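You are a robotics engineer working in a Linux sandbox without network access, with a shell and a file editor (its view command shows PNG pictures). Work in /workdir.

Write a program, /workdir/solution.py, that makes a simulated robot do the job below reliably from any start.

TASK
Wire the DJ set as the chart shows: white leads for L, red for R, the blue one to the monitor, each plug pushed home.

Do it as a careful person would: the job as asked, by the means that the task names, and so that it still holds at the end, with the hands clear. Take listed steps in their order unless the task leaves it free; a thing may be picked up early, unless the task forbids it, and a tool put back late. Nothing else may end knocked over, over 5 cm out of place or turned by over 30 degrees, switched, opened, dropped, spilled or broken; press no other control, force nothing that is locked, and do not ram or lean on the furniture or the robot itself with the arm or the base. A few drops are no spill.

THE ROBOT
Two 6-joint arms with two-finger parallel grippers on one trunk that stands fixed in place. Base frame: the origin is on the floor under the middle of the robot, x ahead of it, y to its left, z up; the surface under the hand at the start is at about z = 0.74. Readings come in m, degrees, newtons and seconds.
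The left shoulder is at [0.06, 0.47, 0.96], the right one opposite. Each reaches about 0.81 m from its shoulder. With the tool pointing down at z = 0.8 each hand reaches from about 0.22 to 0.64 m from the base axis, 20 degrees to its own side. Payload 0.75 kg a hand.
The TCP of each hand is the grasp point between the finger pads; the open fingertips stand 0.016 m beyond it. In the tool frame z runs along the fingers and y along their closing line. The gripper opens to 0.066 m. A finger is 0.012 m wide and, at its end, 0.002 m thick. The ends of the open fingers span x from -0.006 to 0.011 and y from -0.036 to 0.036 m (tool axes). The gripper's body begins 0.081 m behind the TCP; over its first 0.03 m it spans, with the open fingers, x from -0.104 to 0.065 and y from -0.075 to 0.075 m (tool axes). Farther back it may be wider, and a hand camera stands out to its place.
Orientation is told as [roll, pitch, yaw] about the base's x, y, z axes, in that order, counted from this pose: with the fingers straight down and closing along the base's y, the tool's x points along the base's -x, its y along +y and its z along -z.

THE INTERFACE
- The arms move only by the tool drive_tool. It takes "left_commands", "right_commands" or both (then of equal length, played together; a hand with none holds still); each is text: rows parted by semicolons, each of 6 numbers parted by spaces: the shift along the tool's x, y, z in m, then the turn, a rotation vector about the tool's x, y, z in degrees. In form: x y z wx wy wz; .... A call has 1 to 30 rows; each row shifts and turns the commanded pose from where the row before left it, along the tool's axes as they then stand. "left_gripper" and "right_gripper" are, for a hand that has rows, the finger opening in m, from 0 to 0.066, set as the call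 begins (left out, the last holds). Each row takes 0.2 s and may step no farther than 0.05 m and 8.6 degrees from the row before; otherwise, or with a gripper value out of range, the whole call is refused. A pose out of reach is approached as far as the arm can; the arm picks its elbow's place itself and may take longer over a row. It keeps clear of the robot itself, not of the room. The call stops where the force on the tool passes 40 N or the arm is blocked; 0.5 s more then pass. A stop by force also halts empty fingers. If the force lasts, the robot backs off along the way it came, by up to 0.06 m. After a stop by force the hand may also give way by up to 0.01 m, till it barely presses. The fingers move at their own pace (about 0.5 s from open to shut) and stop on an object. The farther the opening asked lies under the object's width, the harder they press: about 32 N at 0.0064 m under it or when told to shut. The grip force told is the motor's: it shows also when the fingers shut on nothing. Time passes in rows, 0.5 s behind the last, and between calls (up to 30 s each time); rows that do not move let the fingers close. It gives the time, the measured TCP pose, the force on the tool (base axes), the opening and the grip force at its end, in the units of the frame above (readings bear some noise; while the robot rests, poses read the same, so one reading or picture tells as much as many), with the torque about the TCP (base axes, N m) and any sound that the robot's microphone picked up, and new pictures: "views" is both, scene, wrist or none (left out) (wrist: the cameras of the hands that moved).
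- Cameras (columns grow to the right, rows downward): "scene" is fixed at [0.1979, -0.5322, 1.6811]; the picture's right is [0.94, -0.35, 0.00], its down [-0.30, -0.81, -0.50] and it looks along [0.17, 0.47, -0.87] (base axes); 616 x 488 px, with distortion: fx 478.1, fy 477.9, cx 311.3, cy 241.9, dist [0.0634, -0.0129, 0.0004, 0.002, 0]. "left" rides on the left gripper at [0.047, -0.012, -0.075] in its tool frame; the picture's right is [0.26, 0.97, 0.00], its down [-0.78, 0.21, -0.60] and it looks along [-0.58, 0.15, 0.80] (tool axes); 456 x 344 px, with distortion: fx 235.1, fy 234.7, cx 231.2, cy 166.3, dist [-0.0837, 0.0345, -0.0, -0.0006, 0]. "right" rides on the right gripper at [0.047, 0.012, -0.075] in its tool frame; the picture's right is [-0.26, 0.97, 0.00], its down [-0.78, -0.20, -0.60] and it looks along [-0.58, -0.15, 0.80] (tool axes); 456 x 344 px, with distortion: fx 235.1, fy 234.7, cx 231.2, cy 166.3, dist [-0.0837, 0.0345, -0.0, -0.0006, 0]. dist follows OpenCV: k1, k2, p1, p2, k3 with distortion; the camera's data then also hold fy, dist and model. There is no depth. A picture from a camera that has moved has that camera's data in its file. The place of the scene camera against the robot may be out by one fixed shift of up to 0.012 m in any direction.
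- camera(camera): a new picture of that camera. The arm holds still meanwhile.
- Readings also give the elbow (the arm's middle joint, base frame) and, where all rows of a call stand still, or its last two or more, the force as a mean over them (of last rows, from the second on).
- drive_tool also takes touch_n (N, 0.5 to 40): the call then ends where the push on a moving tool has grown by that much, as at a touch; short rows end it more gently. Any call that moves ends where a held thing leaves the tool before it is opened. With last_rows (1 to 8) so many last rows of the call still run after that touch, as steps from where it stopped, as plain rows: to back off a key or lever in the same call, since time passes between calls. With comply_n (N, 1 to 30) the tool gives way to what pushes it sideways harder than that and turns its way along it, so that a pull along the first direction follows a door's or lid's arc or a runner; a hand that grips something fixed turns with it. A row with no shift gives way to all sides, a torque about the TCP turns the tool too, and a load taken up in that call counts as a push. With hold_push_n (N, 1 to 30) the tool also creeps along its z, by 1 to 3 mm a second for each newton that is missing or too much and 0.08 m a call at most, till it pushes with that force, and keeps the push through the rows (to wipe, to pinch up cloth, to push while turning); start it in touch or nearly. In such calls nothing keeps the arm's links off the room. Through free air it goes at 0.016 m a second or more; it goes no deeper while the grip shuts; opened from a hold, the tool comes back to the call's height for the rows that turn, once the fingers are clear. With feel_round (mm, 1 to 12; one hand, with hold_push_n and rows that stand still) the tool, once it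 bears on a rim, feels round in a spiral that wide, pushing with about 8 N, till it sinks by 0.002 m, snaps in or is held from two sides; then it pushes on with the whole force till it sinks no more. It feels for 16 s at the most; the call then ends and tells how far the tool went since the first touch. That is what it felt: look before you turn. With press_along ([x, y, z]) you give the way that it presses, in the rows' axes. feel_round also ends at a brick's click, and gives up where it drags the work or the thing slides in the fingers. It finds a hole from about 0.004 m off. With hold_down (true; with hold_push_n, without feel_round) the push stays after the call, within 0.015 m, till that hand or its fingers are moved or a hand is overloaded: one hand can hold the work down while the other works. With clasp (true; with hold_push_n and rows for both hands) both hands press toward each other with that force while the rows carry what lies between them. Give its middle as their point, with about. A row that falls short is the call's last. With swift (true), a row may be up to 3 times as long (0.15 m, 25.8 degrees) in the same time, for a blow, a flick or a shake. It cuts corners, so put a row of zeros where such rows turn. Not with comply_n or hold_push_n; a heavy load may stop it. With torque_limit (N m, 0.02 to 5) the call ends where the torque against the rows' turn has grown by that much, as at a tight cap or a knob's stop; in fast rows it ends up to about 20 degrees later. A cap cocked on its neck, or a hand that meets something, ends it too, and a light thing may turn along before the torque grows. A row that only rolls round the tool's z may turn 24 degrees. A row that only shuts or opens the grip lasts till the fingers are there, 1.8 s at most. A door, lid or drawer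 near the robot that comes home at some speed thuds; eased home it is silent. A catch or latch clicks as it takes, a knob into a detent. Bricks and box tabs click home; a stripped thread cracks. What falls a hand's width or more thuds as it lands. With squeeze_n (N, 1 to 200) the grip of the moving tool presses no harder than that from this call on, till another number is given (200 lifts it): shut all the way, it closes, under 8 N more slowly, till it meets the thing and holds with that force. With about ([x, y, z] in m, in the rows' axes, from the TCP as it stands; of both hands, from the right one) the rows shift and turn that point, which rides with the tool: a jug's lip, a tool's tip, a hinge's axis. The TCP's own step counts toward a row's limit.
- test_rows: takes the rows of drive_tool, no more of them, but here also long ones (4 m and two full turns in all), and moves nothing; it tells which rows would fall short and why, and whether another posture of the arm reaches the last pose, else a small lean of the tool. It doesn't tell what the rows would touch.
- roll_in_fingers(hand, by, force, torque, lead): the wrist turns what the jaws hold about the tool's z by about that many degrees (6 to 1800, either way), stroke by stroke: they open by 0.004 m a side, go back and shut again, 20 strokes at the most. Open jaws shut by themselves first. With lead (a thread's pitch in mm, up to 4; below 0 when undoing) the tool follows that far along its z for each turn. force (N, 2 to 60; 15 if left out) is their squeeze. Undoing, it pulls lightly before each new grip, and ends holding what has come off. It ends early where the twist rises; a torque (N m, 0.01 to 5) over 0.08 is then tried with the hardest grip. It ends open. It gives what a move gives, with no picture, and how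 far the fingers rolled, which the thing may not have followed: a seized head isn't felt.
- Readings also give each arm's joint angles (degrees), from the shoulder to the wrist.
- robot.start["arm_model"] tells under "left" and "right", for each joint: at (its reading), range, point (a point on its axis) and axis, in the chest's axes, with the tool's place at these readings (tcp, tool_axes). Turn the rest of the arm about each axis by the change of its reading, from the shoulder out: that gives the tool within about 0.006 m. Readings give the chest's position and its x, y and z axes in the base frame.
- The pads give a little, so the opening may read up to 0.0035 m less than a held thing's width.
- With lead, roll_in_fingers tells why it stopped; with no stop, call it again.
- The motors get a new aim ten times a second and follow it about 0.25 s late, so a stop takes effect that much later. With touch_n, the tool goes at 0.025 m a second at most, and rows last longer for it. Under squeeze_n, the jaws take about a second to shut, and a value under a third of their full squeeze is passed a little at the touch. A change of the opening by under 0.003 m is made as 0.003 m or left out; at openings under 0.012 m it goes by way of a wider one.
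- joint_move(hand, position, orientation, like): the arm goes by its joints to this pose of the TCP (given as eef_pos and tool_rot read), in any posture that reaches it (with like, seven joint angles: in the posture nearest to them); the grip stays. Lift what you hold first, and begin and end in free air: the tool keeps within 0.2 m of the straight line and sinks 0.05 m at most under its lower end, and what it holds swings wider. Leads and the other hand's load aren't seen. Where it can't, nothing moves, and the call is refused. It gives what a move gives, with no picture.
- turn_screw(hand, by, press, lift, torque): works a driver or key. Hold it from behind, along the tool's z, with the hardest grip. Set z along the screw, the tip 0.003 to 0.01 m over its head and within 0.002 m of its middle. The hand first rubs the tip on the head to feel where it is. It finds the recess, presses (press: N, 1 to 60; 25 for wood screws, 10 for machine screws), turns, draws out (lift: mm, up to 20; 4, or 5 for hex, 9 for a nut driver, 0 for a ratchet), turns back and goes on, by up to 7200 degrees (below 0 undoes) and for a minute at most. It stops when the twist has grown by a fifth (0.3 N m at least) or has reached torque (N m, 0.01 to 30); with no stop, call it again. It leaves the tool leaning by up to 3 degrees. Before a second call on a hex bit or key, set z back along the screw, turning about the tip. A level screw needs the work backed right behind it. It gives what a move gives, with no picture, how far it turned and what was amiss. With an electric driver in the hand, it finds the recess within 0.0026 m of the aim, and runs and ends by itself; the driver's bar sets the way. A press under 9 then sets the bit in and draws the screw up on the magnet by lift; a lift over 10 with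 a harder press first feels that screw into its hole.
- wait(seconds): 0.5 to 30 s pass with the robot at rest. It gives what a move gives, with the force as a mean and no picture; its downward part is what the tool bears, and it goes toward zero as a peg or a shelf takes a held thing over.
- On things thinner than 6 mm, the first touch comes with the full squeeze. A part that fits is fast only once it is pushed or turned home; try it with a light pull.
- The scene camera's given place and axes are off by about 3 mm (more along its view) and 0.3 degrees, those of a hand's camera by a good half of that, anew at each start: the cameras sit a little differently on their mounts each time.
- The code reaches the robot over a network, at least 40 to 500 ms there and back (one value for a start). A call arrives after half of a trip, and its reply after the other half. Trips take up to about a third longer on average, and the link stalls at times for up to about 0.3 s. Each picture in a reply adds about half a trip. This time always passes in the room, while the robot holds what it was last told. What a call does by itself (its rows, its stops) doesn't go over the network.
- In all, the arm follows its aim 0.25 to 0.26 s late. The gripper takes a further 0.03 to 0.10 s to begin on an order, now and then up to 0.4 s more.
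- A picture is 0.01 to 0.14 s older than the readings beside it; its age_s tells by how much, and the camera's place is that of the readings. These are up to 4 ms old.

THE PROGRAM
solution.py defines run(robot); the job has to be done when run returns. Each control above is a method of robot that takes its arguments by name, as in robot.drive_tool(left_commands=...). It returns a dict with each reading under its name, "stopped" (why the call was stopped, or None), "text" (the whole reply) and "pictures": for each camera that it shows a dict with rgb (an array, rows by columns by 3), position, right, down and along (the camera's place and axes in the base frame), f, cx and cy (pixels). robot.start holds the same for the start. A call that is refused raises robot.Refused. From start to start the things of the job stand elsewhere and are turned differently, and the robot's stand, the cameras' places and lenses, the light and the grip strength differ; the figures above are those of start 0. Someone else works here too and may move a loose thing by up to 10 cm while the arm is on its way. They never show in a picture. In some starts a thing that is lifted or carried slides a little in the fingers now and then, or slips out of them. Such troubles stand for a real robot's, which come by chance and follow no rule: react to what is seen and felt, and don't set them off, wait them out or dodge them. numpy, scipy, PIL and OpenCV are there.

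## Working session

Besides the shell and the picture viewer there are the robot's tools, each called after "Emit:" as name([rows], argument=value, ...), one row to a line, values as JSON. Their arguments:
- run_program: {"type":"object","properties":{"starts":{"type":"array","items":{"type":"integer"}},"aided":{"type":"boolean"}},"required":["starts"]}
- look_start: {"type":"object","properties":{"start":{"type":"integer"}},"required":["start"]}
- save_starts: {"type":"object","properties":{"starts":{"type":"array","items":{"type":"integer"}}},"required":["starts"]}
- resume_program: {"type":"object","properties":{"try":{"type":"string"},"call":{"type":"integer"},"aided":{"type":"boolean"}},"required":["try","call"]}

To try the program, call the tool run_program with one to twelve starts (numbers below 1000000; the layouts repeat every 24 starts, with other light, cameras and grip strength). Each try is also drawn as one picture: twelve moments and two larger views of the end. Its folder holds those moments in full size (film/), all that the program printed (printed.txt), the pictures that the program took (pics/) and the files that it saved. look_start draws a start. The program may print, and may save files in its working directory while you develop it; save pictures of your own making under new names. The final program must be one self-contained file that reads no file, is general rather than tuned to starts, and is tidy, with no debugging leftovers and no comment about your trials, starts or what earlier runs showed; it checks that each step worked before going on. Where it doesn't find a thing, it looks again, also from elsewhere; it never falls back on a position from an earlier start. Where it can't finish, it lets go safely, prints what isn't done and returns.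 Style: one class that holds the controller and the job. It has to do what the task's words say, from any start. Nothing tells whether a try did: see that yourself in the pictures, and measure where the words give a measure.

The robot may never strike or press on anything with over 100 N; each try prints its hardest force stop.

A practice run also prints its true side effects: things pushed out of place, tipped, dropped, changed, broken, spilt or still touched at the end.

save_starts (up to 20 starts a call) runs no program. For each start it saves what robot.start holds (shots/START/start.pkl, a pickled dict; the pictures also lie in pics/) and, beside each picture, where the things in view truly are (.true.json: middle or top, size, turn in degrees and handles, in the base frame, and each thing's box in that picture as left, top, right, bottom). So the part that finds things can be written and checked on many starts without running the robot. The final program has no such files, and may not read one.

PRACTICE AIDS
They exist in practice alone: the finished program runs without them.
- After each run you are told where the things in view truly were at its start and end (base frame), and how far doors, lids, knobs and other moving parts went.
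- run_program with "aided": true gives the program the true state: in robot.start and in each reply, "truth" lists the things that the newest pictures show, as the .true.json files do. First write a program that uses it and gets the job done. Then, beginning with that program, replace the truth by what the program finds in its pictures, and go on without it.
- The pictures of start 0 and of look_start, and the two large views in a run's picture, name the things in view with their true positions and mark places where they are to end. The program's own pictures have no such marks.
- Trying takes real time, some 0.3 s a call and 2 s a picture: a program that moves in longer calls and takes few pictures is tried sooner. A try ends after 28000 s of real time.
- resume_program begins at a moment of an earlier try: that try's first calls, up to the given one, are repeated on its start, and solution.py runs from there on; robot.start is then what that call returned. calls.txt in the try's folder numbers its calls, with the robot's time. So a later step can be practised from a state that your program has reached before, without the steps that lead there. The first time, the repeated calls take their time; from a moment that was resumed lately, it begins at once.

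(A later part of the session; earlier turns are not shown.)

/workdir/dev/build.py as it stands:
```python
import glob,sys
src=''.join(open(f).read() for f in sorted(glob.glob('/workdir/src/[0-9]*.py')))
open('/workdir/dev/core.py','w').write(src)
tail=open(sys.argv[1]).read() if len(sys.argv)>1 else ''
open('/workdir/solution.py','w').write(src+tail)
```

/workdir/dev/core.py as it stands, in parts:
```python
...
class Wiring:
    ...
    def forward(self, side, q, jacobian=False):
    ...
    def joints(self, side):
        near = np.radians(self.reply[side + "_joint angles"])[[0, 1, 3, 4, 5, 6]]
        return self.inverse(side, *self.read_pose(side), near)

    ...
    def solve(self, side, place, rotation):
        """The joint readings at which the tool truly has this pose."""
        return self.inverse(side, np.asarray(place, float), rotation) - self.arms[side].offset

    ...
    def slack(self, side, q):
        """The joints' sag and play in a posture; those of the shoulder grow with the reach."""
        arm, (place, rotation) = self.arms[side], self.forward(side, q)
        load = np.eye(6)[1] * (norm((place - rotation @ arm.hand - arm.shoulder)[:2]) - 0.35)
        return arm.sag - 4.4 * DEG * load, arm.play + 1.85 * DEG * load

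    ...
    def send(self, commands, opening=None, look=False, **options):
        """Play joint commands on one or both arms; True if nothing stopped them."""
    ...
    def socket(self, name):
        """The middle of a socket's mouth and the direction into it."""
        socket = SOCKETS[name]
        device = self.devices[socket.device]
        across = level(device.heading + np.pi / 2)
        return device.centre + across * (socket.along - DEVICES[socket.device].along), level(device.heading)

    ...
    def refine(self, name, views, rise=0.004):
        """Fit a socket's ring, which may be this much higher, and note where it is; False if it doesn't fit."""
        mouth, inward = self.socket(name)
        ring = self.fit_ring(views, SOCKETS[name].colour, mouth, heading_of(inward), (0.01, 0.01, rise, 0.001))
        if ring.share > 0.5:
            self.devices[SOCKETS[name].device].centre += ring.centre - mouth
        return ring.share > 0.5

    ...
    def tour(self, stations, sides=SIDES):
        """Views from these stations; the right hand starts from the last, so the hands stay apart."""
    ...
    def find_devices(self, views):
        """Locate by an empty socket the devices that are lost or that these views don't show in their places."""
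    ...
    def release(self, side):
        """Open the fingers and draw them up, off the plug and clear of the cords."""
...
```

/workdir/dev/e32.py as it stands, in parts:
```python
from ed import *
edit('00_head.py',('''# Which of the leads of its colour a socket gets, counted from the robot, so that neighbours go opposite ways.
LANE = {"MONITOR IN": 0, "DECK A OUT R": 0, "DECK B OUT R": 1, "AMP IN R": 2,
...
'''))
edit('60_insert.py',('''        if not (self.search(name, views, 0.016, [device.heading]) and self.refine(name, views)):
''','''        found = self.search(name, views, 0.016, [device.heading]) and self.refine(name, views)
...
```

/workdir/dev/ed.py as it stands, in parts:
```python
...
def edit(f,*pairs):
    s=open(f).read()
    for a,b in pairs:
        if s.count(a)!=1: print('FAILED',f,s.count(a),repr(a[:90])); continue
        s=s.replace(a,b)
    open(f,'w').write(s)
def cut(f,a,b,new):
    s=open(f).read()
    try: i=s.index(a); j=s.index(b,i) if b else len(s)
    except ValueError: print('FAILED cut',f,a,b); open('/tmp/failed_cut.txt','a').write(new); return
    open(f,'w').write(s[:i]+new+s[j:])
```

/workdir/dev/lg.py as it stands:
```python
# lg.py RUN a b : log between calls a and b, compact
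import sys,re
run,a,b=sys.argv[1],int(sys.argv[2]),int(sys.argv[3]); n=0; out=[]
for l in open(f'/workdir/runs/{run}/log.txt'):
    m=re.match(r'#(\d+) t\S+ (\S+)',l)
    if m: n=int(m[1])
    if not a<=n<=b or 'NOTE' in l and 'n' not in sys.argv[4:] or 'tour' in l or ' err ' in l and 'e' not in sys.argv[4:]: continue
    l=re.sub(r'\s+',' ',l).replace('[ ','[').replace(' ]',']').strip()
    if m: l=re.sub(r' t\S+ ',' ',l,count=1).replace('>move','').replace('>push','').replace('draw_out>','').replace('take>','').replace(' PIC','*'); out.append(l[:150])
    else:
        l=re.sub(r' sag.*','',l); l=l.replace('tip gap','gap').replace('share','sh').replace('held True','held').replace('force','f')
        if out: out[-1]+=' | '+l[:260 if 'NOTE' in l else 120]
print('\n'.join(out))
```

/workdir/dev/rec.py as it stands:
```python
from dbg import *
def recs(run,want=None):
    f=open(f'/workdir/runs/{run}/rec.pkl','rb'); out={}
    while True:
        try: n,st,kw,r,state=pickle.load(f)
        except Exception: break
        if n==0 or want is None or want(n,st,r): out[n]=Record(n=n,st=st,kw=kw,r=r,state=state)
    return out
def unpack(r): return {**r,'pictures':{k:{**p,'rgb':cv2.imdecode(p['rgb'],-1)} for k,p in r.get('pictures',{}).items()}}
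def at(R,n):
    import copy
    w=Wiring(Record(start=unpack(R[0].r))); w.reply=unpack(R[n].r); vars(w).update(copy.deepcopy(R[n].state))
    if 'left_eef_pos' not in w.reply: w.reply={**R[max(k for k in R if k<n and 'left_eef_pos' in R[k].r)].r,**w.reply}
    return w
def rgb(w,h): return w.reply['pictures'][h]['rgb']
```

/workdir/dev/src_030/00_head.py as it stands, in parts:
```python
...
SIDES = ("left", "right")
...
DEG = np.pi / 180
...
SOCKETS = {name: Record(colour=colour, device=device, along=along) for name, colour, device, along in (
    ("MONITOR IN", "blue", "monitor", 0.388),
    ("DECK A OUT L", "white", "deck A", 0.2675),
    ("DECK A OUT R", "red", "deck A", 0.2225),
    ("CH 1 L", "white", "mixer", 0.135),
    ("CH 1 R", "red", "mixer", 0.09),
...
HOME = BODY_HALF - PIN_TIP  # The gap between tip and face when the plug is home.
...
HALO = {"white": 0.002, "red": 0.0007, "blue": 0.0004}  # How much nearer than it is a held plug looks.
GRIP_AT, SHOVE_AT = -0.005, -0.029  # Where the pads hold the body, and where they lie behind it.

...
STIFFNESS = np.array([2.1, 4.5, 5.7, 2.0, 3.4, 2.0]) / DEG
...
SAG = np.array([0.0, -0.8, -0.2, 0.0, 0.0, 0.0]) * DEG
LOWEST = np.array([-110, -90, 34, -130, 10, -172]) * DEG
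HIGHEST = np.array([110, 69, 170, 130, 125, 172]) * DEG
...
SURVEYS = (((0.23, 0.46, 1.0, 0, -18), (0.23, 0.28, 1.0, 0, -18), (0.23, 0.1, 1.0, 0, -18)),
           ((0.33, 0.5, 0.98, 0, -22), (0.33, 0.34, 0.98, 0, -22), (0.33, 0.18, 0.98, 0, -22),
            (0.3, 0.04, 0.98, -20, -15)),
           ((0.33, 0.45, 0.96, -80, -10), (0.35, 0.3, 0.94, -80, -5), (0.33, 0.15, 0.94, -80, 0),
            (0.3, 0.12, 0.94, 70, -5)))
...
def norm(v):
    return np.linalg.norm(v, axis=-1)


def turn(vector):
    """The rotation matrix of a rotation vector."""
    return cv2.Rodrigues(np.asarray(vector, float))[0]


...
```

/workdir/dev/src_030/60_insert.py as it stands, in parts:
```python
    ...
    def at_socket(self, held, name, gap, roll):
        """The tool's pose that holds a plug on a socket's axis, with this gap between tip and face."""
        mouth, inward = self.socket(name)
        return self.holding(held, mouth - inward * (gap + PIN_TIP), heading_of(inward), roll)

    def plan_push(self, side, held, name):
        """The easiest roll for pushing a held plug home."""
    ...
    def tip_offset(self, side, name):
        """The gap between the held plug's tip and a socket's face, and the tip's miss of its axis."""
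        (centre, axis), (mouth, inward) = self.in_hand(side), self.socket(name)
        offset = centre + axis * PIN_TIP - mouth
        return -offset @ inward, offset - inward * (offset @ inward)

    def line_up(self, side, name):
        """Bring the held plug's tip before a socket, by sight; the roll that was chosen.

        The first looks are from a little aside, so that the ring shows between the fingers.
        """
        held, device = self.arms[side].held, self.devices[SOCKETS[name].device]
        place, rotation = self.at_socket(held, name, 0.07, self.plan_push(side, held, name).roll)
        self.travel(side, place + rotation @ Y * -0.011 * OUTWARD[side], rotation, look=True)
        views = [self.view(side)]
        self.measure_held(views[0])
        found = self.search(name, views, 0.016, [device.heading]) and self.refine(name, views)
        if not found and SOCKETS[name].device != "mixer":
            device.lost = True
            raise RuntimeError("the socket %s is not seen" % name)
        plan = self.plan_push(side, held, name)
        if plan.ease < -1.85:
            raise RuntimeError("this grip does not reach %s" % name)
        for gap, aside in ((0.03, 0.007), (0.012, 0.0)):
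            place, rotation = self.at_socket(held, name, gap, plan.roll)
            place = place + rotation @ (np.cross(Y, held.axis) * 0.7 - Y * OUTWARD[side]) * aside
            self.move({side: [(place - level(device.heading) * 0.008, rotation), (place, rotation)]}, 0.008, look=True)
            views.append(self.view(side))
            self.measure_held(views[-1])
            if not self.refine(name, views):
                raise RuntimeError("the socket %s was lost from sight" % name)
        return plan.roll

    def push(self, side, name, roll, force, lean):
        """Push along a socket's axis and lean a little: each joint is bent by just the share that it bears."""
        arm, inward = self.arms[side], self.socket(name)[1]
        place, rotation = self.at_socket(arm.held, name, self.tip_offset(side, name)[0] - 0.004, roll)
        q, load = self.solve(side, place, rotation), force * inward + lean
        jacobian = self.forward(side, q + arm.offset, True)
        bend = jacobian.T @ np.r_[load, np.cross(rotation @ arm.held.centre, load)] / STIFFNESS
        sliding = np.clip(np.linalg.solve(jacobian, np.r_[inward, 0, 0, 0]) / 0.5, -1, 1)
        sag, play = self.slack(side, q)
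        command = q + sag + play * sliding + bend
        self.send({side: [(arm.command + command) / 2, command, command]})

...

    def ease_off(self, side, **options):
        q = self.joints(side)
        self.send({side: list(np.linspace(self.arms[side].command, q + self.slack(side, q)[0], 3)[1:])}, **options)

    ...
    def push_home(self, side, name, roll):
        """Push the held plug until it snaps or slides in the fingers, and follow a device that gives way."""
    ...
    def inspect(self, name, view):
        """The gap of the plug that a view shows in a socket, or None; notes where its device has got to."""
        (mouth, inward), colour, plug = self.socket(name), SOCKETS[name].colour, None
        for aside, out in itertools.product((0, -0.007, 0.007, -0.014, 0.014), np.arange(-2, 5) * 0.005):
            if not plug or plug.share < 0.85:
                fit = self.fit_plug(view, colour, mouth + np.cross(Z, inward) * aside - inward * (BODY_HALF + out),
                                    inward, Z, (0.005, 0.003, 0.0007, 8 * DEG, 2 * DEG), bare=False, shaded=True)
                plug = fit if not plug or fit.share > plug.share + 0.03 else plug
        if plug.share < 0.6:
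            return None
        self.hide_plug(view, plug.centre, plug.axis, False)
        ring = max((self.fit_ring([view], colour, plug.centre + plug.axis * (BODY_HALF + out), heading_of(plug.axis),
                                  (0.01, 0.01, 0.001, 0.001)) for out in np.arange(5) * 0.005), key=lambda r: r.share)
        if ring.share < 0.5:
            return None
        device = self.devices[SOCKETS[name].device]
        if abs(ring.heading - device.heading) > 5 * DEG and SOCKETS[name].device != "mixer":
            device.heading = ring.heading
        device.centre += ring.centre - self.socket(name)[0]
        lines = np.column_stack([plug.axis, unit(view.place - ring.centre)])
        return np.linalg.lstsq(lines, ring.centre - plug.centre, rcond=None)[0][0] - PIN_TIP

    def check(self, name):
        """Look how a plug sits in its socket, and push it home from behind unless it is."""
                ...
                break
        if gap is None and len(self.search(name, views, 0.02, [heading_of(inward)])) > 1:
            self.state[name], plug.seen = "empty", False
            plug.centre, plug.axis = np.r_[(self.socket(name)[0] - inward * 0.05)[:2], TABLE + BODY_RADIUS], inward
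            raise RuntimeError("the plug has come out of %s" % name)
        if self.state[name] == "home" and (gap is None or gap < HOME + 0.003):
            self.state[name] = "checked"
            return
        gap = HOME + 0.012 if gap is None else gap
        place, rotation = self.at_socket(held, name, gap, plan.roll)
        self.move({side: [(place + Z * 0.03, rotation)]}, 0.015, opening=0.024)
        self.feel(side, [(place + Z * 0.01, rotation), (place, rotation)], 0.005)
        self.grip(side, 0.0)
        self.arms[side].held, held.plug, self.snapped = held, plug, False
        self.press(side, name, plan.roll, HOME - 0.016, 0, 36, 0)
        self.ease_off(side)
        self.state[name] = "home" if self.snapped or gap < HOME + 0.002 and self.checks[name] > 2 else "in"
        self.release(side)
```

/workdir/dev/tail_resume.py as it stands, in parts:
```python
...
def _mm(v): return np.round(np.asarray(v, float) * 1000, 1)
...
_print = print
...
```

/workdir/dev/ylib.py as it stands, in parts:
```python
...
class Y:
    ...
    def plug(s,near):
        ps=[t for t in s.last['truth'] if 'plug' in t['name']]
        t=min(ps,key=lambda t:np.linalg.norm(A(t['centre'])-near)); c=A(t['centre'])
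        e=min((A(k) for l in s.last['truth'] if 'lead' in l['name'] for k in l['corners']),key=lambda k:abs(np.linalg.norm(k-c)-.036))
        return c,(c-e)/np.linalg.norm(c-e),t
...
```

```bash
cd /workdir/dev; python3 - <<'EOF'
from ed import *
cut('60_insert.py','    def push(self, side, name, roll, force, lean):','    def ease_off(', '''    def push(self, side, name, roll, force, wiggle):
        """Push along a socket's axis, bending each joint by just the share that it bears.

        A plug jams when it is pressed sideways; a wiggle frees it by a side load that goes round twice.
        """
        arm, inward = self.arms[side], self.socket(name)[1]
        place, rotation = self.at_socket(arm.held, name, self.tip_offset(side, name)[0] - 0.004, roll)
        q, commands = self.solve(side, place, rotation), []
        jacobian = self.forward(side, q + arm.offset, True)
        sliding = np.clip(np.linalg.solve(jacobian, np.r_[inward, 0, 0, 0]) / 0.5, -1, 1)
        sag, play = self.slack(side, q)
        for lean in [turn(inward * step * 45 * DEG) @ Z * WIGGLE for step in range(16 * wiggle)] + [0, 0]:
            loads = np.outer(np.linspace(0, force, 30), inward) + lean
            bends = np.hstack([loads, np.cross(rotation @ arm.held.centre, loads)]) @ jacobian / STIFFNESS
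            options = q + sag + play * sliding + bends
            allowed = norm((options - self.joints(side)) @ jacobian[:3].T) < MOST_LEAD
            commands.append(options[max(allowed.sum() - 1, 0)])
        self.send({side: [(arm.command + commands[0]) / 2] + commands})

    def press(self, side, name, roll, goal, force, most, wiggle_from=np.inf):
        """Push on, harder when the plug sticks; the force that got its gap under goal, or None."""
        gap = self.tip_offset(side, name)[0]
        while gap > goal:
            if force > most or self.snapped or self.reply["stopped"] or self.reply[side + "_opening"] < 0.002:
                return None
            self.push(side, name, roll, force, force >= wiggle_from)
            before, gap = gap, self.tip_offset(side, name)[0]
            force += 4 * (before - gap < 0.0015)
        return force

''')
edit('60_insert.py',
("""            if not self.refine(name, views):
                raise RuntimeError("the socket %s was lost from sight" % name)""",
"""            if not self.refine(name, views):
                device.lost = True
                raise RuntimeError("the socket %s was lost from sight" % name)"""),
("""itertools.product((0, -0.007, 0.007, -0.014, 0.014), np.arange(-2, 5) * 0.005):
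            if not plug or plug.share < 0.85:""",
"""itertools.product((0, -0.007, 0.007, -0.014, 0.014), np.arange(-2, 11) * 0.005):
            if not plug or plug.share < (0.85 if out < 0.022 else 0.6):"""),
("""        gap = HOME + 0.012 if gap is None else gap
""","""        if gap is None and self.checks[name] % 3:
            self.devices[SOCKETS[name].device].lost = True
            self.find_devices(views + self.tour(SURVEYS[0]))
            raise RuntimeError("the plug in %s is not seen" % name)
        gap = HOME + 0.012 if gap is None else gap
"""),
("HOME - 0.016, 0, 36, 0)","HOME - 0.016, 0, 36, 16)"))
edit('00_head.py',
("""LOWEST = ""","""MOST_LEAD = 0.08  # With its command farther ahead than this, an arm counts as blocked.
LOWEST = """),
("""GRIP_AT, SHOVE_AT""","""WIGGLE = 8  # The side load that works a tight plug in.
GRIP_AT, SHOVE_AT"""))
EOF
cat > x2.py <<'EOF'
def experiment(w):
    side = [s for s in SIDES if w.arms[s].held][0]; name = w.arms[side].held.plug.socket
    roll = w.plan_push(side, w.arms[side].held, name).roll
    w.push_home(side, name, roll); _print(name, w.snapped, _mm(w.tip_offset(side, name)[0]), _mm(w.arms[side].held.centre))
    w.state[name] = "home" if w.snapped else "in"; w.release(side)
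    for _ in range(3):
        if w.state[name] == 'in': w.check(name)
    w.check(name); _print(w.state[name], w.checks[name])
EOF
python3 lg.py 030_start16 378 386 | cut -c1-150; python3 expr.py 030_start16 384 x2.py
```

```text
#378 enter r[479.4 -45.6 793.8] F[-5 -6 2] o12.3
#379 enter>feel r[486.1 -45.3 793.9] F[-6 -5 0] o12.3
#380 enter r[490.1 -44.9 793.8] F[-6 -5 1] o12.3 | gap -6.3 miss [0. -0.2 -0.2] f 0
#381 enter r[493.2 -44.2 793.7] F[-8 -8 2] o12.3 | gap -9.5 miss [0. 0.4 -0.4] f 0
#382 enter r[495.1 -44.1 793.8] F[-10 -3 1] o12.3 | gap -11.5 miss [0. 0.5 -0.5] f 4
#383 enter r[496.9 -43.9 793.3] F[-13 -7 1] o12.3 | gap -13.3 miss [0. 0.5 -1.] f 4
#384 enter r[497.6 -43.9 793.3] F[-13 -7 0] o12.3 | gap -14.1 miss [0. 0.4 -1.] f 4 | gap -14.1 miss [0. 0.4 -1.] -> True
#385 push_home r[498.8 -43.9 793.4] F[-13 -6 1] o12.3 | gap -15.3 miss [0. 0.5 -0.8] f 4
#386 push_home r[501.1 -43.8 793.5] F[-11 0 2] o12.3 | gap -17.7 miss [0. 0.5 -0.7] f 8
```

Emit:
resume_program(try="030_start16", call=384)

```text
start 16: the program ran to its end; ended at 1054 s after 13 calls; force stops 0; side effects: none; picture: runs/036_start16/film.png
truly, at the start (base frame, m): white lead middle [0.482, -0.093, 0.743]; white plug middle [0.484, 0.191, 0.747], turned 4.0 degrees; white plug middle [0.48, -0.377, 0.747], turned 4.0 degrees; red lead middle [0.409, 0.063, 0.743]; red plug middle [0.407, 0.348, 0.747], turned 171.0 degrees; red plug middle [0.413, -0.22, 0.747], turned 4.0 degrees; white lead middle [0.369, -0.095, 0.743]; white plug middle [0.377, 0.188, 0.747], turned 174.0 degrees; white plug middle [0.362, -0.38, 0.747], turned 2.0 degrees; red lead middle [0.334, 0.045, 0.745]; red plug middle [0.345, 0.326, 0.747], turned 2.0 degrees; red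 plug middle [0.232, -0.207, 0.747], turned 153.0 degrees; blue lead middle [0.317, -0.06, 0.743]; blue plug middle [0.31, 0.225, 0.747], turned 5.0 degrees; blue plug middle [0.321, -0.343, 0.747], turned 179.0 degrees; white lead middle [0.29, 0.043, 0.744]
truly, at the end (base frame, m): white lead middle [0.407, -0.311, 0.751]; white plug middle [0.517, -0.12, 0.785], turned 88.0 degrees; red lead middle [0.383, -0.347, 0.753]; red plug middle [0.516, -0.165, 0.785], turned 85.0 degrees; red plug middle [0.408, -0.618, 0.747], turned -172.0 degrees; white lead middle [0.371, 0.281, 0.752]; white plug middle [0.369, 0.555, 0.747], turned -2.0 degrees; white plug middle [0.517, 0.105, 0.785], turned 111.0 degrees; red lead middle [0.352, -0.254, 0.752]; red plug middle [0.517, -0.075, 0.785], turned 85.0 degrees; blue lead middle [0.357, 0.2, 0.752]; blue plug middle [0.322, 0.475, 0.747], turned -3.0 degrees; blue plug middle [0.517, 0.015, 0.785], turned 92.0 degrees; white lead middle [0.336, -0.205, 0.752]; white plug middle [0.516, -0.03, 0.785], turned 88.0 degrees; white plug middle [0.267, -0.474, 0.747], turned 5.0 degrees
MAIN L True -29.1 [ 8.3  0.2 12.1]
checked 1
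```

```bash
cd /workdir/dev; python3 lg.py 036_start16 0 60 | cut -c1-190 | grep -v -E "release|anchor"; python3 lg.py 030_start12 624 626 | cut -c1-100; python3 expr.py 030_start12 626 x2.py
```

```text
#1 push_home r[499.5 -43.7 793.4] F[-12 -6 2] o12.3 | gap -16.0 miss [0. 0.7 -0.8] f 4
#2 push_home r[500.6 -43.9 793.5] F[-13 -5 1] o12.3 | gap -17.1 miss [0. 0.7 -0.7] f 4
#3 push_home r[501.2 -43.8 793.5] F[-13 -1 1] o12.3 | gap -17.8 miss [0. 0.8 -0.7] f 8
#4 push_home r[502.5 -43.2 793.4] F[-20 -3 1] o12.3 | gap -19.1 miss [0. 1.2 -0.9] f 12
#5 push_home r[504.4 -42.9 792.] F[-21 2 4] o12.5 | gap -21.1 miss [0. 1.3 -2.5] f 16
#6 push_home r[506.7 -43. 792.5] F[-17 4 2] o12.4 | gap -23.4 miss [0. 1.3 -1.7] f 16
#7 push_home r[509.8 -43.4 792.5] F[-21 0 0] o12.5 | gap -26.6 miss [0. 0.9 -1.6] f 16
#8 push_home r[512.5 -43.1 792.] F[-17 4 5] o12.5 | gap -29.4 miss [0. 1.1 -2.2] f 16
#9 push_home r[515.4 -43.2 792.2] F[-20 1 4] o12.5 HEARD snap | gap -32.4 miss [0. 1. -1.9] f 16
#10 push_home>ease_off r[515.3 -43.9 792.1] F[-5 -4 2] o12.5* | held [8.3 0.2 12.1] tilt 22.2 yaw 0.0 tip [-35.5 0.2 29.9] sh 0.67 | gap -29.1 miss [0. -0.1 -0.7] -> None
#13 check>travel r[474.4 -43.9 832.4] F[-3 -6 1] o50.5* | == INSPECT MAIN L home gap -29.0
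#624 enter r[437.1 5.7 793.8] F[-9 -3 1] o12.3 | gap -12.9 miss [-0. 0.8 -0.6] f 4
#625 enter r[437.5 5.8 793.8] F[-12 -7 3] o12.3 | gap -13.3 miss [-0. 0.9 -0.7] f 4
#626 enter r[442.2 6. 794.] F[-11 -1 -2] o12.3 | gap -18.2 miss [-0. 0.9 -0.3] f 8 | gap -18.2 miss 
```

```bash
cd /workdir/dev; python3 build.py tail_trace.py; python3 lint.py; rm -rf src_037; cp -r ../src src_037
```

```text
undefined self.* set() unused methods set()
unused globals set()
long [] 1766
```

Emit:
run_program(starts=[22,5,6,11,18,12,4,9,10,14,15,17], aided=true)

```text
start 22: the program ran to its end; ended at 1770 s after 666 calls; force stops 0; side effects: none; picture: runs/037_start22/film.png
truly, at the start (base frame, m): white lead middle [0.488, -0.183, 0.743]; white plug middle [0.476, 0.101, 0.747], turned 7.0 degrees; white plug middle [0.499, -0.466, 0.747], turned 7.0 degrees; red lead middle [0.428, -0.028, 0.743]; red plug middle [0.444, 0.256, 0.747], turned 169.0 degrees; red plug middle [0.415, -0.311, 0.747], turned 0.0 degrees; white lead middle [0.367, -0.107, 0.743]; white plug middle [0.373, 0.176, 0.747], turned 174.0 degrees; white plug middle [0.364, -0.392, 0.747], turned 5.0 degrees; red lead middle [0.35, 0.04, 0.743]; red plug middle [0.352, 0.323, 0.747], turned 175.0 degrees; red plug middle [0.347, -0.245, 0.747], turned 176.0 degrees; blue lead middle [0.314, -0.062, 0.743]; blue plug middle [0.305, 0.222, 0.747], turned 6.0 degrees; blue plug middle [0.319, -0.346, 0.747], turned 179.0 degrees; white lead middle [0.266, 0.038, 0.743]
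truly, at the end (base frame, m): white lead middle [0.375, -0.206, 0.759]; white plug middle [0.518, -0.12, 0.785], turned 86.0 degrees; red lead middle [0.37, -0.244, 0.759]; red plug middle [0.518, -0.165, 0.785], turned -86.0 degrees; red plug middle [0.518, -0.298, 0.785], turned -96.0 degrees; white lead middle [0.381, 0.19, 0.762]; white plug middle [0.518, 0.244, 0.785], turned 77.0 degrees; white plug middle [0.518, 0.105, 0.785], turned 93.0 degrees; red lead middle [0.4, -0.256, 0.769]; red plug middle [0.518, -0.075, 0.785], turned 77.0 degrees; red plug middle [0.518, -0.449, 0.785], turned 91.0 degrees; blue lead middle [0.389, 0.184, 0.767]; blue plug middle [0.517, 0.36, 0.785], turned 92.0 degrees; blue plug middle [0.517, 0.015, 0.785], turned 91.0 degrees; white lead middle [0.4, -0.222, 0.767]; white plug middle [0.518, -0.03, 0.785], turned -85.0 degrees
All plugs are home.

start 5: the program ran to its end; ended at 1690 s after 675 calls; force stops 0; side effects: none; picture: runs/037_start5/film.png
truly, at the start (base frame, m): white lead middle [0.459, 0.036, 0.743]; white plug middle [0.469, 0.319, 0.747], turned -4.0 degrees; white plug middle [0.463, -0.248, 0.747], turned 8.0 degrees; red lead middle [0.415, 0.101, 0.743]; red plug middle [0.411, 0.382, 0.747], turned 14.0 degrees; red plug middle [0.417, -0.18, 0.747], turned 4.0 degrees; white lead middle [0.38, -0.007, 0.743]; white plug middle [0.364, 0.271, 0.747], turned 4.0 degrees; white plug middle [0.391, -0.29, 0.747], turned 2.0 degrees; red lead middle [0.401, 0.145, 0.745]; red plug middle [0.459, 0.416, 0.747], turned -178.0 degrees; red plug middle [0.337, -0.125, 0.747], turned -1.0 degrees; blue lead middle [0.316, 0.147, 0.743]; blue plug middle [0.319, 0.432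, 0.747], turned 5.0 degrees; blue plug middle [0.31, -0.136, 0.747], turned 177.0 degrees; white lead middle [0.269, 0.152, 0.744]
truly, at the end (base frame, m): white lead middle [0.388, -0.118, 0.764]; white plug middle [0.518, -0.02, 0.785], turned 89.0 degrees; white plug middle [0.517, -0.157, 0.785], turned 93.0 degrees; red lead middle [0.386, -0.162, 0.762]; white lead middle [0.381, 0.292, 0.761]; white plug middle [0.518, 0.345, 0.785], turned -81.0 degrees; white plug middle [0.518, 0.205, 0.785], turned 95.0 degrees; red lead middle [0.409, -0.169, 0.76]; red plug middle [0.518, 0.025, 0.785], turned 89.0 degrees; red plug middle [0.518, -0.364, 0.785], turned 91.0 degrees; blue lead middle [0.381, 0.284, 0.763]; blue plug middle [0.518, 0.115, 0.785], turned 111.0 degrees; white lead middle [0.402, -0.123, 0.768]; white plug middle [0.518, 0.07, 0.785], turned -82.0 degrees; white plug middle [0.518, -0.319, 0.785], turned -92.0 degrees; red lead middle [0.365, 0.238, 0.763]
All plugs are home.

start 6: the program ran to its end; ended at 1748 s after 612 calls; force stops 0; side effects: none; picture: runs/037_start6/film.png
truly, at the start (base frame, m): white lead middle [0.467, -0.045, 0.743]; white plug middle [0.47, 0.239, 0.747], turned 2.0 degrees; white plug middle [0.464, -0.329, 0.747], turned 6.0 degrees; red lead middle [0.415, 0.203, 0.743]; red plug middle [0.419, 0.487, 0.747], turned 179.0 degrees; red plug middle [0.413, -0.081, 0.747], turned -1.0 degrees; white lead middle [0.487, 0.148, 0.743]; white plug middle [0.48, 0.432, 0.747], turned 178.0 degrees; white plug middle [0.498, -0.136, 0.747], turned 4.0 degrees; red lead middle [0.365, 0.157, 0.745]; red plug middle [0.349, 0.435, 0.747], turned -1.0 degrees; red plug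 middle [0.487, -0.077, 0.753], turned -132.0 degrees; blue lead middle [0.32, 0.0, 0.743]; blue plug middle [0.301, 0.284, 0.747], turned 13.0 degrees; blue plug middle [0.343, -0.282, 0.747], turned -174.0 degrees; white lead middle [0.276, 0.122, 0.743]
truly, at the end (base frame, m): white lead middle [0.367, 0.273, 0.761]; white plug middle [0.518, 0.336, 0.785], turned -87.0 degrees; white plug middle [0.518, 0.205, 0.785], turned 93.0 degrees; red lead middle [0.368, -0.134, 0.762]; red plug middle [0.517, -0.065, 0.785], turned -44.0 degrees; red plug middle [0.517, -0.2, 0.785], turned -93.0 degrees; white lead middle [0.399, -0.135, 0.761]; white plug middle [0.517, -0.02, 0.785], turned 89.0 degrees; white plug middle [0.518, -0.155, 0.785], turned 92.0 degrees; red lead middle [0.399, -0.157, 0.761]; red plug middle [0.518, 0.025, 0.785], turned 89.0 degrees; red plug middle [0.518, -0.348, 0.785], turned 92.0 degrees; blue lead middle [0.391, 0.284, 0.762]; blue plug middle [0.518, 0.46, 0.785], turned -90.0 degrees; blue plug middle [0.518, 0.115, 0.785], turned -124.0 degrees; white lead middle [0.398, -0.116, 0.763]
All plugs are home.

start 11: the program ran to its end; ended at 2082 s after 737 calls; force stops 0; side effects: none; picture: runs/037_start11/film.png
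truly, at the start (base frame, m): white lead middle [0.426, -0.103, 0.745]; white plug middle [0.311, 0.154, 0.747], turned -141.0 degrees; white plug middle [0.467, -0.379, 0.747], turned -3.0 degrees; red lead middle [0.395, 0.049, 0.743]; red plug middle [0.378, 0.333, 0.747], turned 172.0 degrees; red plug middle [0.413, -0.234, 0.747], turned 11.0 degrees; white lead middle [0.468, -0.019, 0.743]; white plug middle [0.436, 0.262, 0.747], turned 179.0 degrees; white plug middle [0.498, -0.301, 0.747], turned 12.0 degrees; red lead middle [0.444, -0.068, 0.744]; red plug middle [0.496, 0.209, 0.747], turned 168.0 degrees; red plug middle [0.407, -0.349, 0.747], turned -7.0 degrees; blue lead middle [0.319, -0.003, 0.743]; blue plug middle [0.322, 0.28, 0.747], turned 8.0 degrees; blue plug middle [0.306, -0.284, 0.747], turned 173.0 degrees; white lead middle [0.281, 0.096, 0.743]
truly, at the end (base frame, m): white lead middle [0.374, 0.198, 0.763]; white plug middle [0.517, 0.237, 0.785], turned 90.0 degrees; white plug middle [0.518, 0.105, 0.785], turned 91.0 degrees; red lead middle [0.402, -0.261, 0.759]; red plug middle [0.517, -0.075, 0.785], turned -33.0 degrees; red plug middle [0.516, -0.445, 0.785], turned 92.0 degrees; white lead middle [0.277, -0.21, 0.733]; white plug middle [0.518, -0.12, 0.785], turned 87.0 degrees; white plug middle [0.164, -0.267, 0.566], turned -110.0 degrees; red lead middle [0.365, -0.249, 0.762]; red plug middle [0.518, -0.165, 0.785], turned 88.0 degrees; red plug middle [0.517, -0.298, 0.785], turned 99.0 degrees; blue lead middle [0.367, 0.183, 0.758]; blue plug middle [0.46, 0.363, 0.785], turned 90.0 degrees; blue plug middle [0.518, 0.015, 0.785], turned 95.0 degrees; white lead middle [0.361, -0.202, 0.751]
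stopped 13 home

start 18: the program ran to its end; ended at 2216 s after 739 calls; force stops 0; side effects: none; picture: runs/037_start18/film.png
truly, at the start (base frame, m): white lead middle [0.533, 0.137, 0.743]; white plug middle [0.524, 0.421, 0.747], turned 7.0 degrees; white plug middle [0.542, -0.146, 0.747], turned 4.0 degrees; red lead middle [0.475, 0.134, 0.743]; red plug middle [0.484, 0.418, 0.747], turned 170.0 degrees; red plug middle [0.467, -0.149, 0.747], turned 3.0 degrees; white lead middle [0.493, 0.056, 0.745]; white plug middle [0.372, 0.304, 0.747], turned -149.0 degrees; white plug middle [0.517, -0.216, 0.747], turned -11.0 degrees; red lead middle [0.429, 0.191, 0.743]; red plug middle [0.444, 0.473, 0.747], turned 173.0 degrees; red plug middle [0.45, -0.09, 0.747], turned -172.0 degrees; blue lead middle [0.385, 0.006, 0.743]; blue plug middle [0.356, 0.289, 0.747], turned 11.0 degrees; blue plug middle [0.407, -0.276, 0.747], turned -177.0 degrees; white lead middle [0.324, 0.098, 0.743]
truly, at the end (base frame, m): white lead middle [0.417, -0.032, 0.761]; white plug middle [0.568, 0.03, 0.785], turned -82.0 degrees; white plug middle [0.568, -0.112, 0.785], turned -92.0 degrees; red lead middle [0.418, -0.086, 0.763]; red plug middle [0.568, -0.015, 0.785], turned 89.0 degrees; red plug middle [0.568, -0.157, 0.785], turned 91.0 degrees; white lead middle [0.416, 0.332, 0.762]; white plug middle [0.567, 0.388, 0.785], turned -92.0 degrees; white plug middle [0.568, 0.255, 0.785], turned -87.0 degrees; red lead middle [0.451, -0.108, 0.763]; red plug middle [0.568, 0.075, 0.785], turned 87.0 degrees; red plug middle [0.568, -0.301, 0.785], turned 167.0 degrees; blue lead middle [0.44, 0.334, 0.764]; blue plug middle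 [0.568, 0.51, 0.785], turned -89.0 degrees; blue plug middle [0.568, 0.165, 0.785], turned 93.0 degrees; white lead middle [0.453, -0.075, 0.762]
All plugs are home.

start 12: the program ran to its end; ended at 2074 s after 730 calls; force stops 0; side effects: none; picture: runs/037_start12/film.png
truly, at the start (base frame, m): white lead middle [0.413, -0.022, 0.743]; white plug middle [0.407, 0.262, 0.747], turned 7.0 degrees; white plug middle [0.419, -0.306, 0.747], turned 6.0 degrees; red lead middle [0.382, 0.067, 0.745]; red plug middle [0.363, 0.347, 0.747], turned 1.0 degrees; red plug middle [0.371, -0.212, 0.747], turned 169.0 degrees; white lead middle [0.398, -0.127, 0.744]; white plug middle [0.399, 0.155, 0.748], turned -41.0 degrees; white plug middle [0.418, -0.411, 0.747], turned -177.0 degrees; red lead middle [0.303, 0.072, 0.743]; red plug middle [0.308, 0.356, 0.747], turned 174.0 degrees; red plug middle [0.299, -0.212, 0.747], turned 175.0 degrees; blue lead middle [0.232, -0.058, 0.743]; blue plug middle [0.243, 0.225, 0.747], turned 3.0 degrees; blue plug middle [0.213, -0.34, 0.747], turned 176.0 degrees; white lead middle [0.209, 0.079, 0.746]
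truly, at the end (base frame, m): white lead middle [0.328, -0.16, 0.756]; white plug middle [0.468, -0.07, 0.785], turned 87.0 degrees; white plug middle [0.468, -0.209, 0.785], turned -97.0 degrees; red lead middle [0.341, -0.198, 0.764]; red plug middle [0.468, -0.115, 0.785], turned 82.0 degrees; red plug middle [0.468, -0.254, 0.785], turned 92.0 degrees; white lead middle [0.317, 0.221, 0.761]; white plug middle [0.462, 0.294, 0.785], turned 84.0 degrees; white plug middle [0.468, 0.155, 0.785], turned 92.0 degrees; red lead middle [0.315, 0.183, 0.761]; red plug middle [0.462, 0.249, 0.785], turned -81.0 degrees; red plug middle [0.468, 0.11, 0.785], turned 160.0 degrees; blue lead middle [0.34, 0.24, 0.769]; blue plug middle [0.462, 0.432, 0.785], turned -79.0 degrees; blue plug middle [0.468, 0.065, 0.785], turned -93.0 degrees; white lead middle [0.35, -0.177, 0.766]
All plugs are home.

start 4: the program ran to its end; ended at 1668 s after 681 calls; force stops 0; side effects: none; picture: runs/037_start4/film.png
truly, at the start (base frame, m): white lead middle [0.467, -0.024, 0.743]; white plug middle [0.47, 0.26, 0.747], turned 4.0 degrees; white plug middle [0.463, -0.308, 0.747], turned 4.0 degrees; red lead middle [0.419, 0.093, 0.743]; red plug middle [0.422, 0.377, 0.747], turned 173.0 degrees; red plug middle [0.418, -0.191, 0.747], turned 2.0 degrees; white lead middle [0.402, -0.138, 0.743]; white plug middle [0.409, 0.144, 0.747], turned -5.0 degrees; white plug middle [0.427, -0.421, 0.747], turned 13.0 degrees; red lead middle [0.36, 0.126, 0.743]; red plug middle [0.369, 0.41, 0.747], turned 171.0 degrees; red plug middle [0.352, -0.158, 0.747], turned 175.0 degrees; blue lead middle [0.293, -0.116, 0.744]; blue plug middle [0.299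, 0.167, 0.747], turned 180.0 degrees; blue plug middle [0.302, -0.398, 0.747], turned 5.0 degrees; white lead middle [0.272, -0.001, 0.744]
truly, at the end (base frame, m): white lead middle [0.37, -0.181, 0.758]; white plug middle [0.518, -0.12, 0.785], turned 87.0 degrees; white plug middle [0.518, -0.257, 0.785], turned 93.0 degrees; red lead middle [0.369, -0.239, 0.763]; red plug middle [0.517, -0.165, 0.785], turned 87.0 degrees; red plug middle [0.517, -0.302, 0.785], turned 93.0 degrees; white lead middle [0.371, 0.179, 0.761]; white plug middle [0.518, 0.238, 0.785], turned -87.0 degrees; white plug middle [0.518, 0.105, 0.785], turned 94.0 degrees; red lead middle [0.401, -0.26, 0.766]; red plug middle [0.518, -0.075, 0.785], turned -85.0 degrees; red plug middle [0.517, -0.45, 0.785], turned 92.0 degrees; blue lead middle [0.392, 0.187, 0.772]; blue plug middle [0.517, 0.36, 0.785], turned 35.0 degrees; blue plug middle [0.518, 0.015, 0.785], turned -87.0 degrees; white lead middle [0.402, -0.218, 0.77]
All plugs are home.

start 9: the program ran to its end; ended at 1640 s after 660 calls; force stops 0; side effects: none; picture: runs/037_start9/film.png
truly, at the start (base frame, m): white lead middle [0.483, -0.111, 0.743]; white plug middle [0.486, 0.174, 0.747], turned 4.0 degrees; white plug middle [0.48, -0.395, 0.747], turned 4.0 degrees; red lead middle [0.451, 0.047, 0.743]; red plug middle [0.429, 0.331, 0.747], turned 28.0 degrees; red plug middle [0.468, -0.236, 0.747], turned 4.0 degrees; white lead middle [0.41, -0.119, 0.743]; white plug middle [0.314, 0.143, 0.747], turned 12.0 degrees; white plug middle [0.438, -0.4, 0.747], turned 176.0 degrees; red lead middle [0.333, 0.033, 0.743]; red plug middle [0.331, 0.317, 0.747], turned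 177.0 degrees; red plug middle [0.337, -0.251, 0.747], turned 3.0 degrees; blue lead middle [0.324, -0.189, 0.743]; blue plug middle [0.297, 0.094, 0.747], turned 11.0 degrees; blue plug middle [0.349, -0.472, 0.747], turned -177.0 degrees; white lead middle [0.25, 0.083, 0.745]
truly, at the end (base frame, m): white lead middle [0.379, -0.211, 0.758]; white plug middle [0.518, -0.12, 0.785], turned 87.0 degrees; white plug middle [0.517, -0.26, 0.785], turned -94.0 degrees; red lead middle [0.393, -0.264, 0.763]; red plug middle [0.518, -0.165, 0.785], turned -67.0 degrees; red plug middle [0.518, -0.305, 0.785], turned 91.0 degrees; white lead middle [0.374, 0.188, 0.758]; white plug middle [0.517, 0.245, 0.785], turned -89.0 degrees; white plug middle [0.517, 0.105, 0.785], turned 177.0 degrees; red lead middle [0.399, -0.261, 0.764]; red plug middle [0.518, -0.075, 0.785], turned 83.0 degrees; red plug middle [0.518, -0.449, 0.785], turned 90.0 degrees; blue lead middle [0.39, 0.185, 0.764]; blue plug middle [0.516, 0.36, 0.785], turned 90.0 degrees; blue plug middle [0.518, 0.015, 0.785], turned 92.0 degrees; white lead middle [0.397, -0.221, 0.766]
All plugs are home.

start 10: the program ran to its end; ended at 1582 s after 624 calls; force stops 0; side effects: none; picture: runs/037_start10/film.png
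truly, at the start (base frame, m): white lead middle [0.454, 0.217, 0.743]; white plug middle [0.464, 0.501, 0.747], turned 4.0 degrees; white plug middle [0.422, -0.065, 0.747], turned -4.0 degrees; red lead middle [0.478, 0.118, 0.744]; red plug middle [0.479, 0.402, 0.747], turned 179.0 degrees; red plug middle [0.508, -0.162, 0.747], turned -1.0 degrees; white lead middle [0.487, -0.007, 0.744]; white plug middle [0.491, 0.277, 0.747], turned -179.0 degrees; white plug middle [0.474, -0.291, 0.747], turned -6.0 degrees; red lead middle [0.352, 0.124, 0.743]; red plug middle [0.361, 0.408, 0.747], turned 173.0 degrees; red plug middle [0.344, -0.16, 0.747], turned 174.0 degrees; blue lead middle [0.307, 0.045, 0.743]; blue plug middle [0.312, 0.33, 0.747], turned 5.0 degrees; blue plug middle [0.299, -0.238, 0.747], turned 176.0 degrees; white lead middle [0.271, 0.208, 0.743]
truly, at the end (base frame, m): white lead middle [0.367, 0.328, 0.761]; white plug middle [0.517, 0.389, 0.785], turned 87.0 degrees; white plug middle [0.518, 0.255, 0.785], turned 92.0 degrees; red lead middle [0.369, -0.082, 0.762]; red plug middle [0.518, -0.015, 0.785], turned 88.0 degrees; red plug middle [0.517, -0.15, 0.785], turned 99.0 degrees; white lead middle [0.401, -0.087, 0.761]; white plug middle [0.518, 0.03, 0.785], turned 89.0 degrees; white plug middle [0.516, -0.105, 0.785], turned 96.0 degrees; red lead middle [0.402, -0.113, 0.761]; red plug middle [0.517, 0.075, 0.785], turned 71.0 degrees; red plug middle [0.517, -0.31, 0.785], turned -89.0 degrees; blue lead middle [0.39, 0.335, 0.761]; blue plug middle [0.517, 0.51, 0.785], turned -90.0 degrees; blue plug middle [0.518, 0.165, 0.785], turned -121.0 degrees; white lead middle [0.402, -0.072, 0.763]
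All plugs are home.

start 14: the program ran to its end; ended at 1947 s after 694 calls; force stops 0; side effects: none; picture: runs/037_start14/film.png
truly, at the start (base frame, m): white lead middle [0.531, 0.066, 0.744]; white plug middle [0.54, 0.347, 0.747], turned 176.0 degrees; white plug middle [0.51, -0.214, 0.747], turned 2.0 degrees; red lead middle [0.506, 0.175, 0.747]; red plug middle [0.492, 0.456, 0.747], turned 178.0 degrees; red plug middle [0.526, -0.106, 0.749], turned -17.0 degrees; white lead middle [0.451, 0.098, 0.743]; white plug middle [0.44, 0.381, 0.747], turned 176.0 degrees; white plug middle [0.464, -0.186, 0.747], turned 8.0 degrees; red lead middle [0.399, 0.065, 0.743]; red plug middle [0.399, 0.349, 0.747], turned 174.0 degrees; red plug middle [0.399, -0.219, 0.747], turned 175.0 degrees; blue lead middle [0.36, 0.08, 0.744]; blue plug middle [0.342, 0.364, 0.747], turned -157.0 degrees; blue plug middle [0.367, -0.203, 0.747], turned 5.0 degrees; white lead middle [0.348, 0.212, 0.743]
truly, at the end (base frame, m): white lead middle [0.423, -0.042, 0.765]; white plug middle [0.568, 0.03, 0.785], turned -94.0 degrees; white plug middle [0.567, -0.106, 0.785], turned 87.0 degrees; red lead middle [0.426, -0.091, 0.771]; red plug middle [0.567, -0.015, 0.785], turned 89.0 degrees; red plug middle [0.568, -0.151, 0.785], turned 91.0 degrees; white lead middle [0.435, 0.343, 0.762]; white plug middle [0.568, 0.389, 0.785], turned 88.0 degrees; white plug middle [0.568, 0.255, 0.785], turned 92.0 degrees; red lead middle [0.453, -0.112, 0.76]; red plug middle [0.568, 0.075, 0.785], turned -44.0 degrees; red plug middle [0.568, -0.299, 0.785], turned -92.0 degrees; blue lead middle [0.442, 0.338, 0.764]; blue plug middle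 [0.567, 0.52, 0.785], turned -91.0 degrees; blue plug middle [0.568, 0.166, 0.785], turned -108.0 degrees; white lead middle [0.449, -0.066, 0.761]
All plugs are home.

start 15: the program ran to its end; ended at 1857 s after 665 calls; force stops 2, the hardest at 40 N; side effects: none; picture: runs/037_start15/film.png
truly, at the start (base frame, m): white lead middle [0.448, -0.095, 0.743]; white plug middle [0.455, 0.189, 0.747], turned -168.0 degrees; white plug middle [0.445, -0.379, 0.747], turned 1.0 degrees; red lead middle [0.465, 0.043, 0.743]; red plug middle [0.439, 0.326, 0.747], turned 164.0 degrees; red plug middle [0.493, -0.239, 0.747], turned 9.0 degrees; white lead middle [0.394, -0.089, 0.743]; white plug middle [0.388, 0.194, 0.747], turned 175.0 degrees; white plug middle [0.403, -0.374, 0.747], turned 7.0 degrees; red lead middle [0.352, 0.036, 0.743]; red plug middle [0.353, 0.32, 0.747], turned 175.0 degrees; red plug middle [0.351, -0.248, 0.747], turned 176.0 degrees; blue lead middle [0.308, -0.164, 0.743]; blue plug middle [0.31, 0.12, 0.747], turned 6.0 degrees; blue plug middle [0.304, -0.448, 0.747], turned 177.0 degrees; white lead middle [0.274, 0.131, 0.744]
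truly, at the end (base frame, m): white lead middle [0.413, -0.255, 0.762]; white plug middle [0.518, -0.252, 0.785], turned -143.0 degrees; red lead middle [0.403, -0.277, 0.762]; red plug middle [0.518, -0.297, 0.785], turned -92.0 degrees; white lead middle [0.403, -0.229, 0.763]; white plug middle [0.518, -0.03, 0.785], turned 88.0 degrees; white plug middle [0.517, -0.417, 0.785], turned 89.0 degrees; red lead middle [0.405, -0.271, 0.762]; red plug middle [0.518, -0.462, 0.785], turned 92.0 degrees; blue lead middle [0.383, 0.181, 0.759]; blue plug middle [0.503, 0.364, 0.785], turned 94.0 degrees; blue plug middle [0.517, 0.015, 0.785], turned 91.0 degrees; white lead middle [0.364, 0.163, 0.762]; white plug middle [0.517, 0.24, 0.785], turned -89.0 degrees; white plug middle [0.518, 0.105, 0.785], turned -94.0 degrees; red lead middle [0.367, 0.14, 0.762]
All plugs are home.

start 17: the program ran to its end; ended at 1536 s after 613 calls; force stops 0; side effects: none; picture: runs/037_start17/film.png
truly, at the start (base frame, m): white lead middle [0.466, -0.011, 0.743]; white plug middle [0.475, 0.273, 0.747], turned 3.0 degrees; white plug middle [0.457, -0.295, 0.747], turned 3.0 degrees; red lead middle [0.415, -0.007, 0.743]; red plug middle [0.414, 0.277, 0.747], turned 172.0 degrees; red plug middle [0.419, -0.291, 0.747], turned 4.0 degrees; white lead middle [0.381, -0.06, 0.743]; white plug middle [0.382, 0.224, 0.747], turned 174.0 degrees; white plug middle [0.382, -0.344, 0.747], turned 6.0 degrees; red lead middle [0.352, 0.038, 0.743]; red plug middle [0.357, 0.322, 0.747], turned 175.0 degrees; red plug middle [0.349, -0.246, 0.747], turned 174.0 degrees; blue lead middle [0.316, -0.041, 0.743]; blue plug middle [0.312, 0.243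, 0.747], turned 5.0 degrees; blue plug middle [0.317, -0.325, 0.747], turned 178.0 degrees; white lead middle [0.271, -0.004, 0.743]
truly, at the end (base frame, m): white lead middle [0.368, -0.193, 0.759]; white plug middle [0.516, -0.12, 0.785], turned 86.0 degrees; white plug middle [0.518, -0.258, 0.785], turned -97.0 degrees; red lead middle [0.372, -0.251, 0.76]; red plug middle [0.518, -0.165, 0.785], turned 16.0 degrees; red plug middle [0.518, -0.304, 0.785], turned 98.0 degrees; white lead middle [0.374, 0.18, 0.758]; white plug middle [0.518, 0.243, 0.785], turned -87.0 degrees; white plug middle [0.518, 0.105, 0.785], turned 97.0 degrees; red lead middle [0.399, -0.26, 0.768]; red plug middle [0.518, -0.075, 0.785], turned -81.0 degrees; red plug middle [0.518, -0.448, 0.785], turned -90.0 degrees; blue lead middle [0.39, 0.185, 0.764]; blue plug middle [0.517, 0.36, 0.785], turned 91.0 degrees; blue plug middle [0.518, 0.015, 0.785], turned 92.0 degrees; white lead middle [0.397, -0.216, 0.769]
All plugs are home.
```

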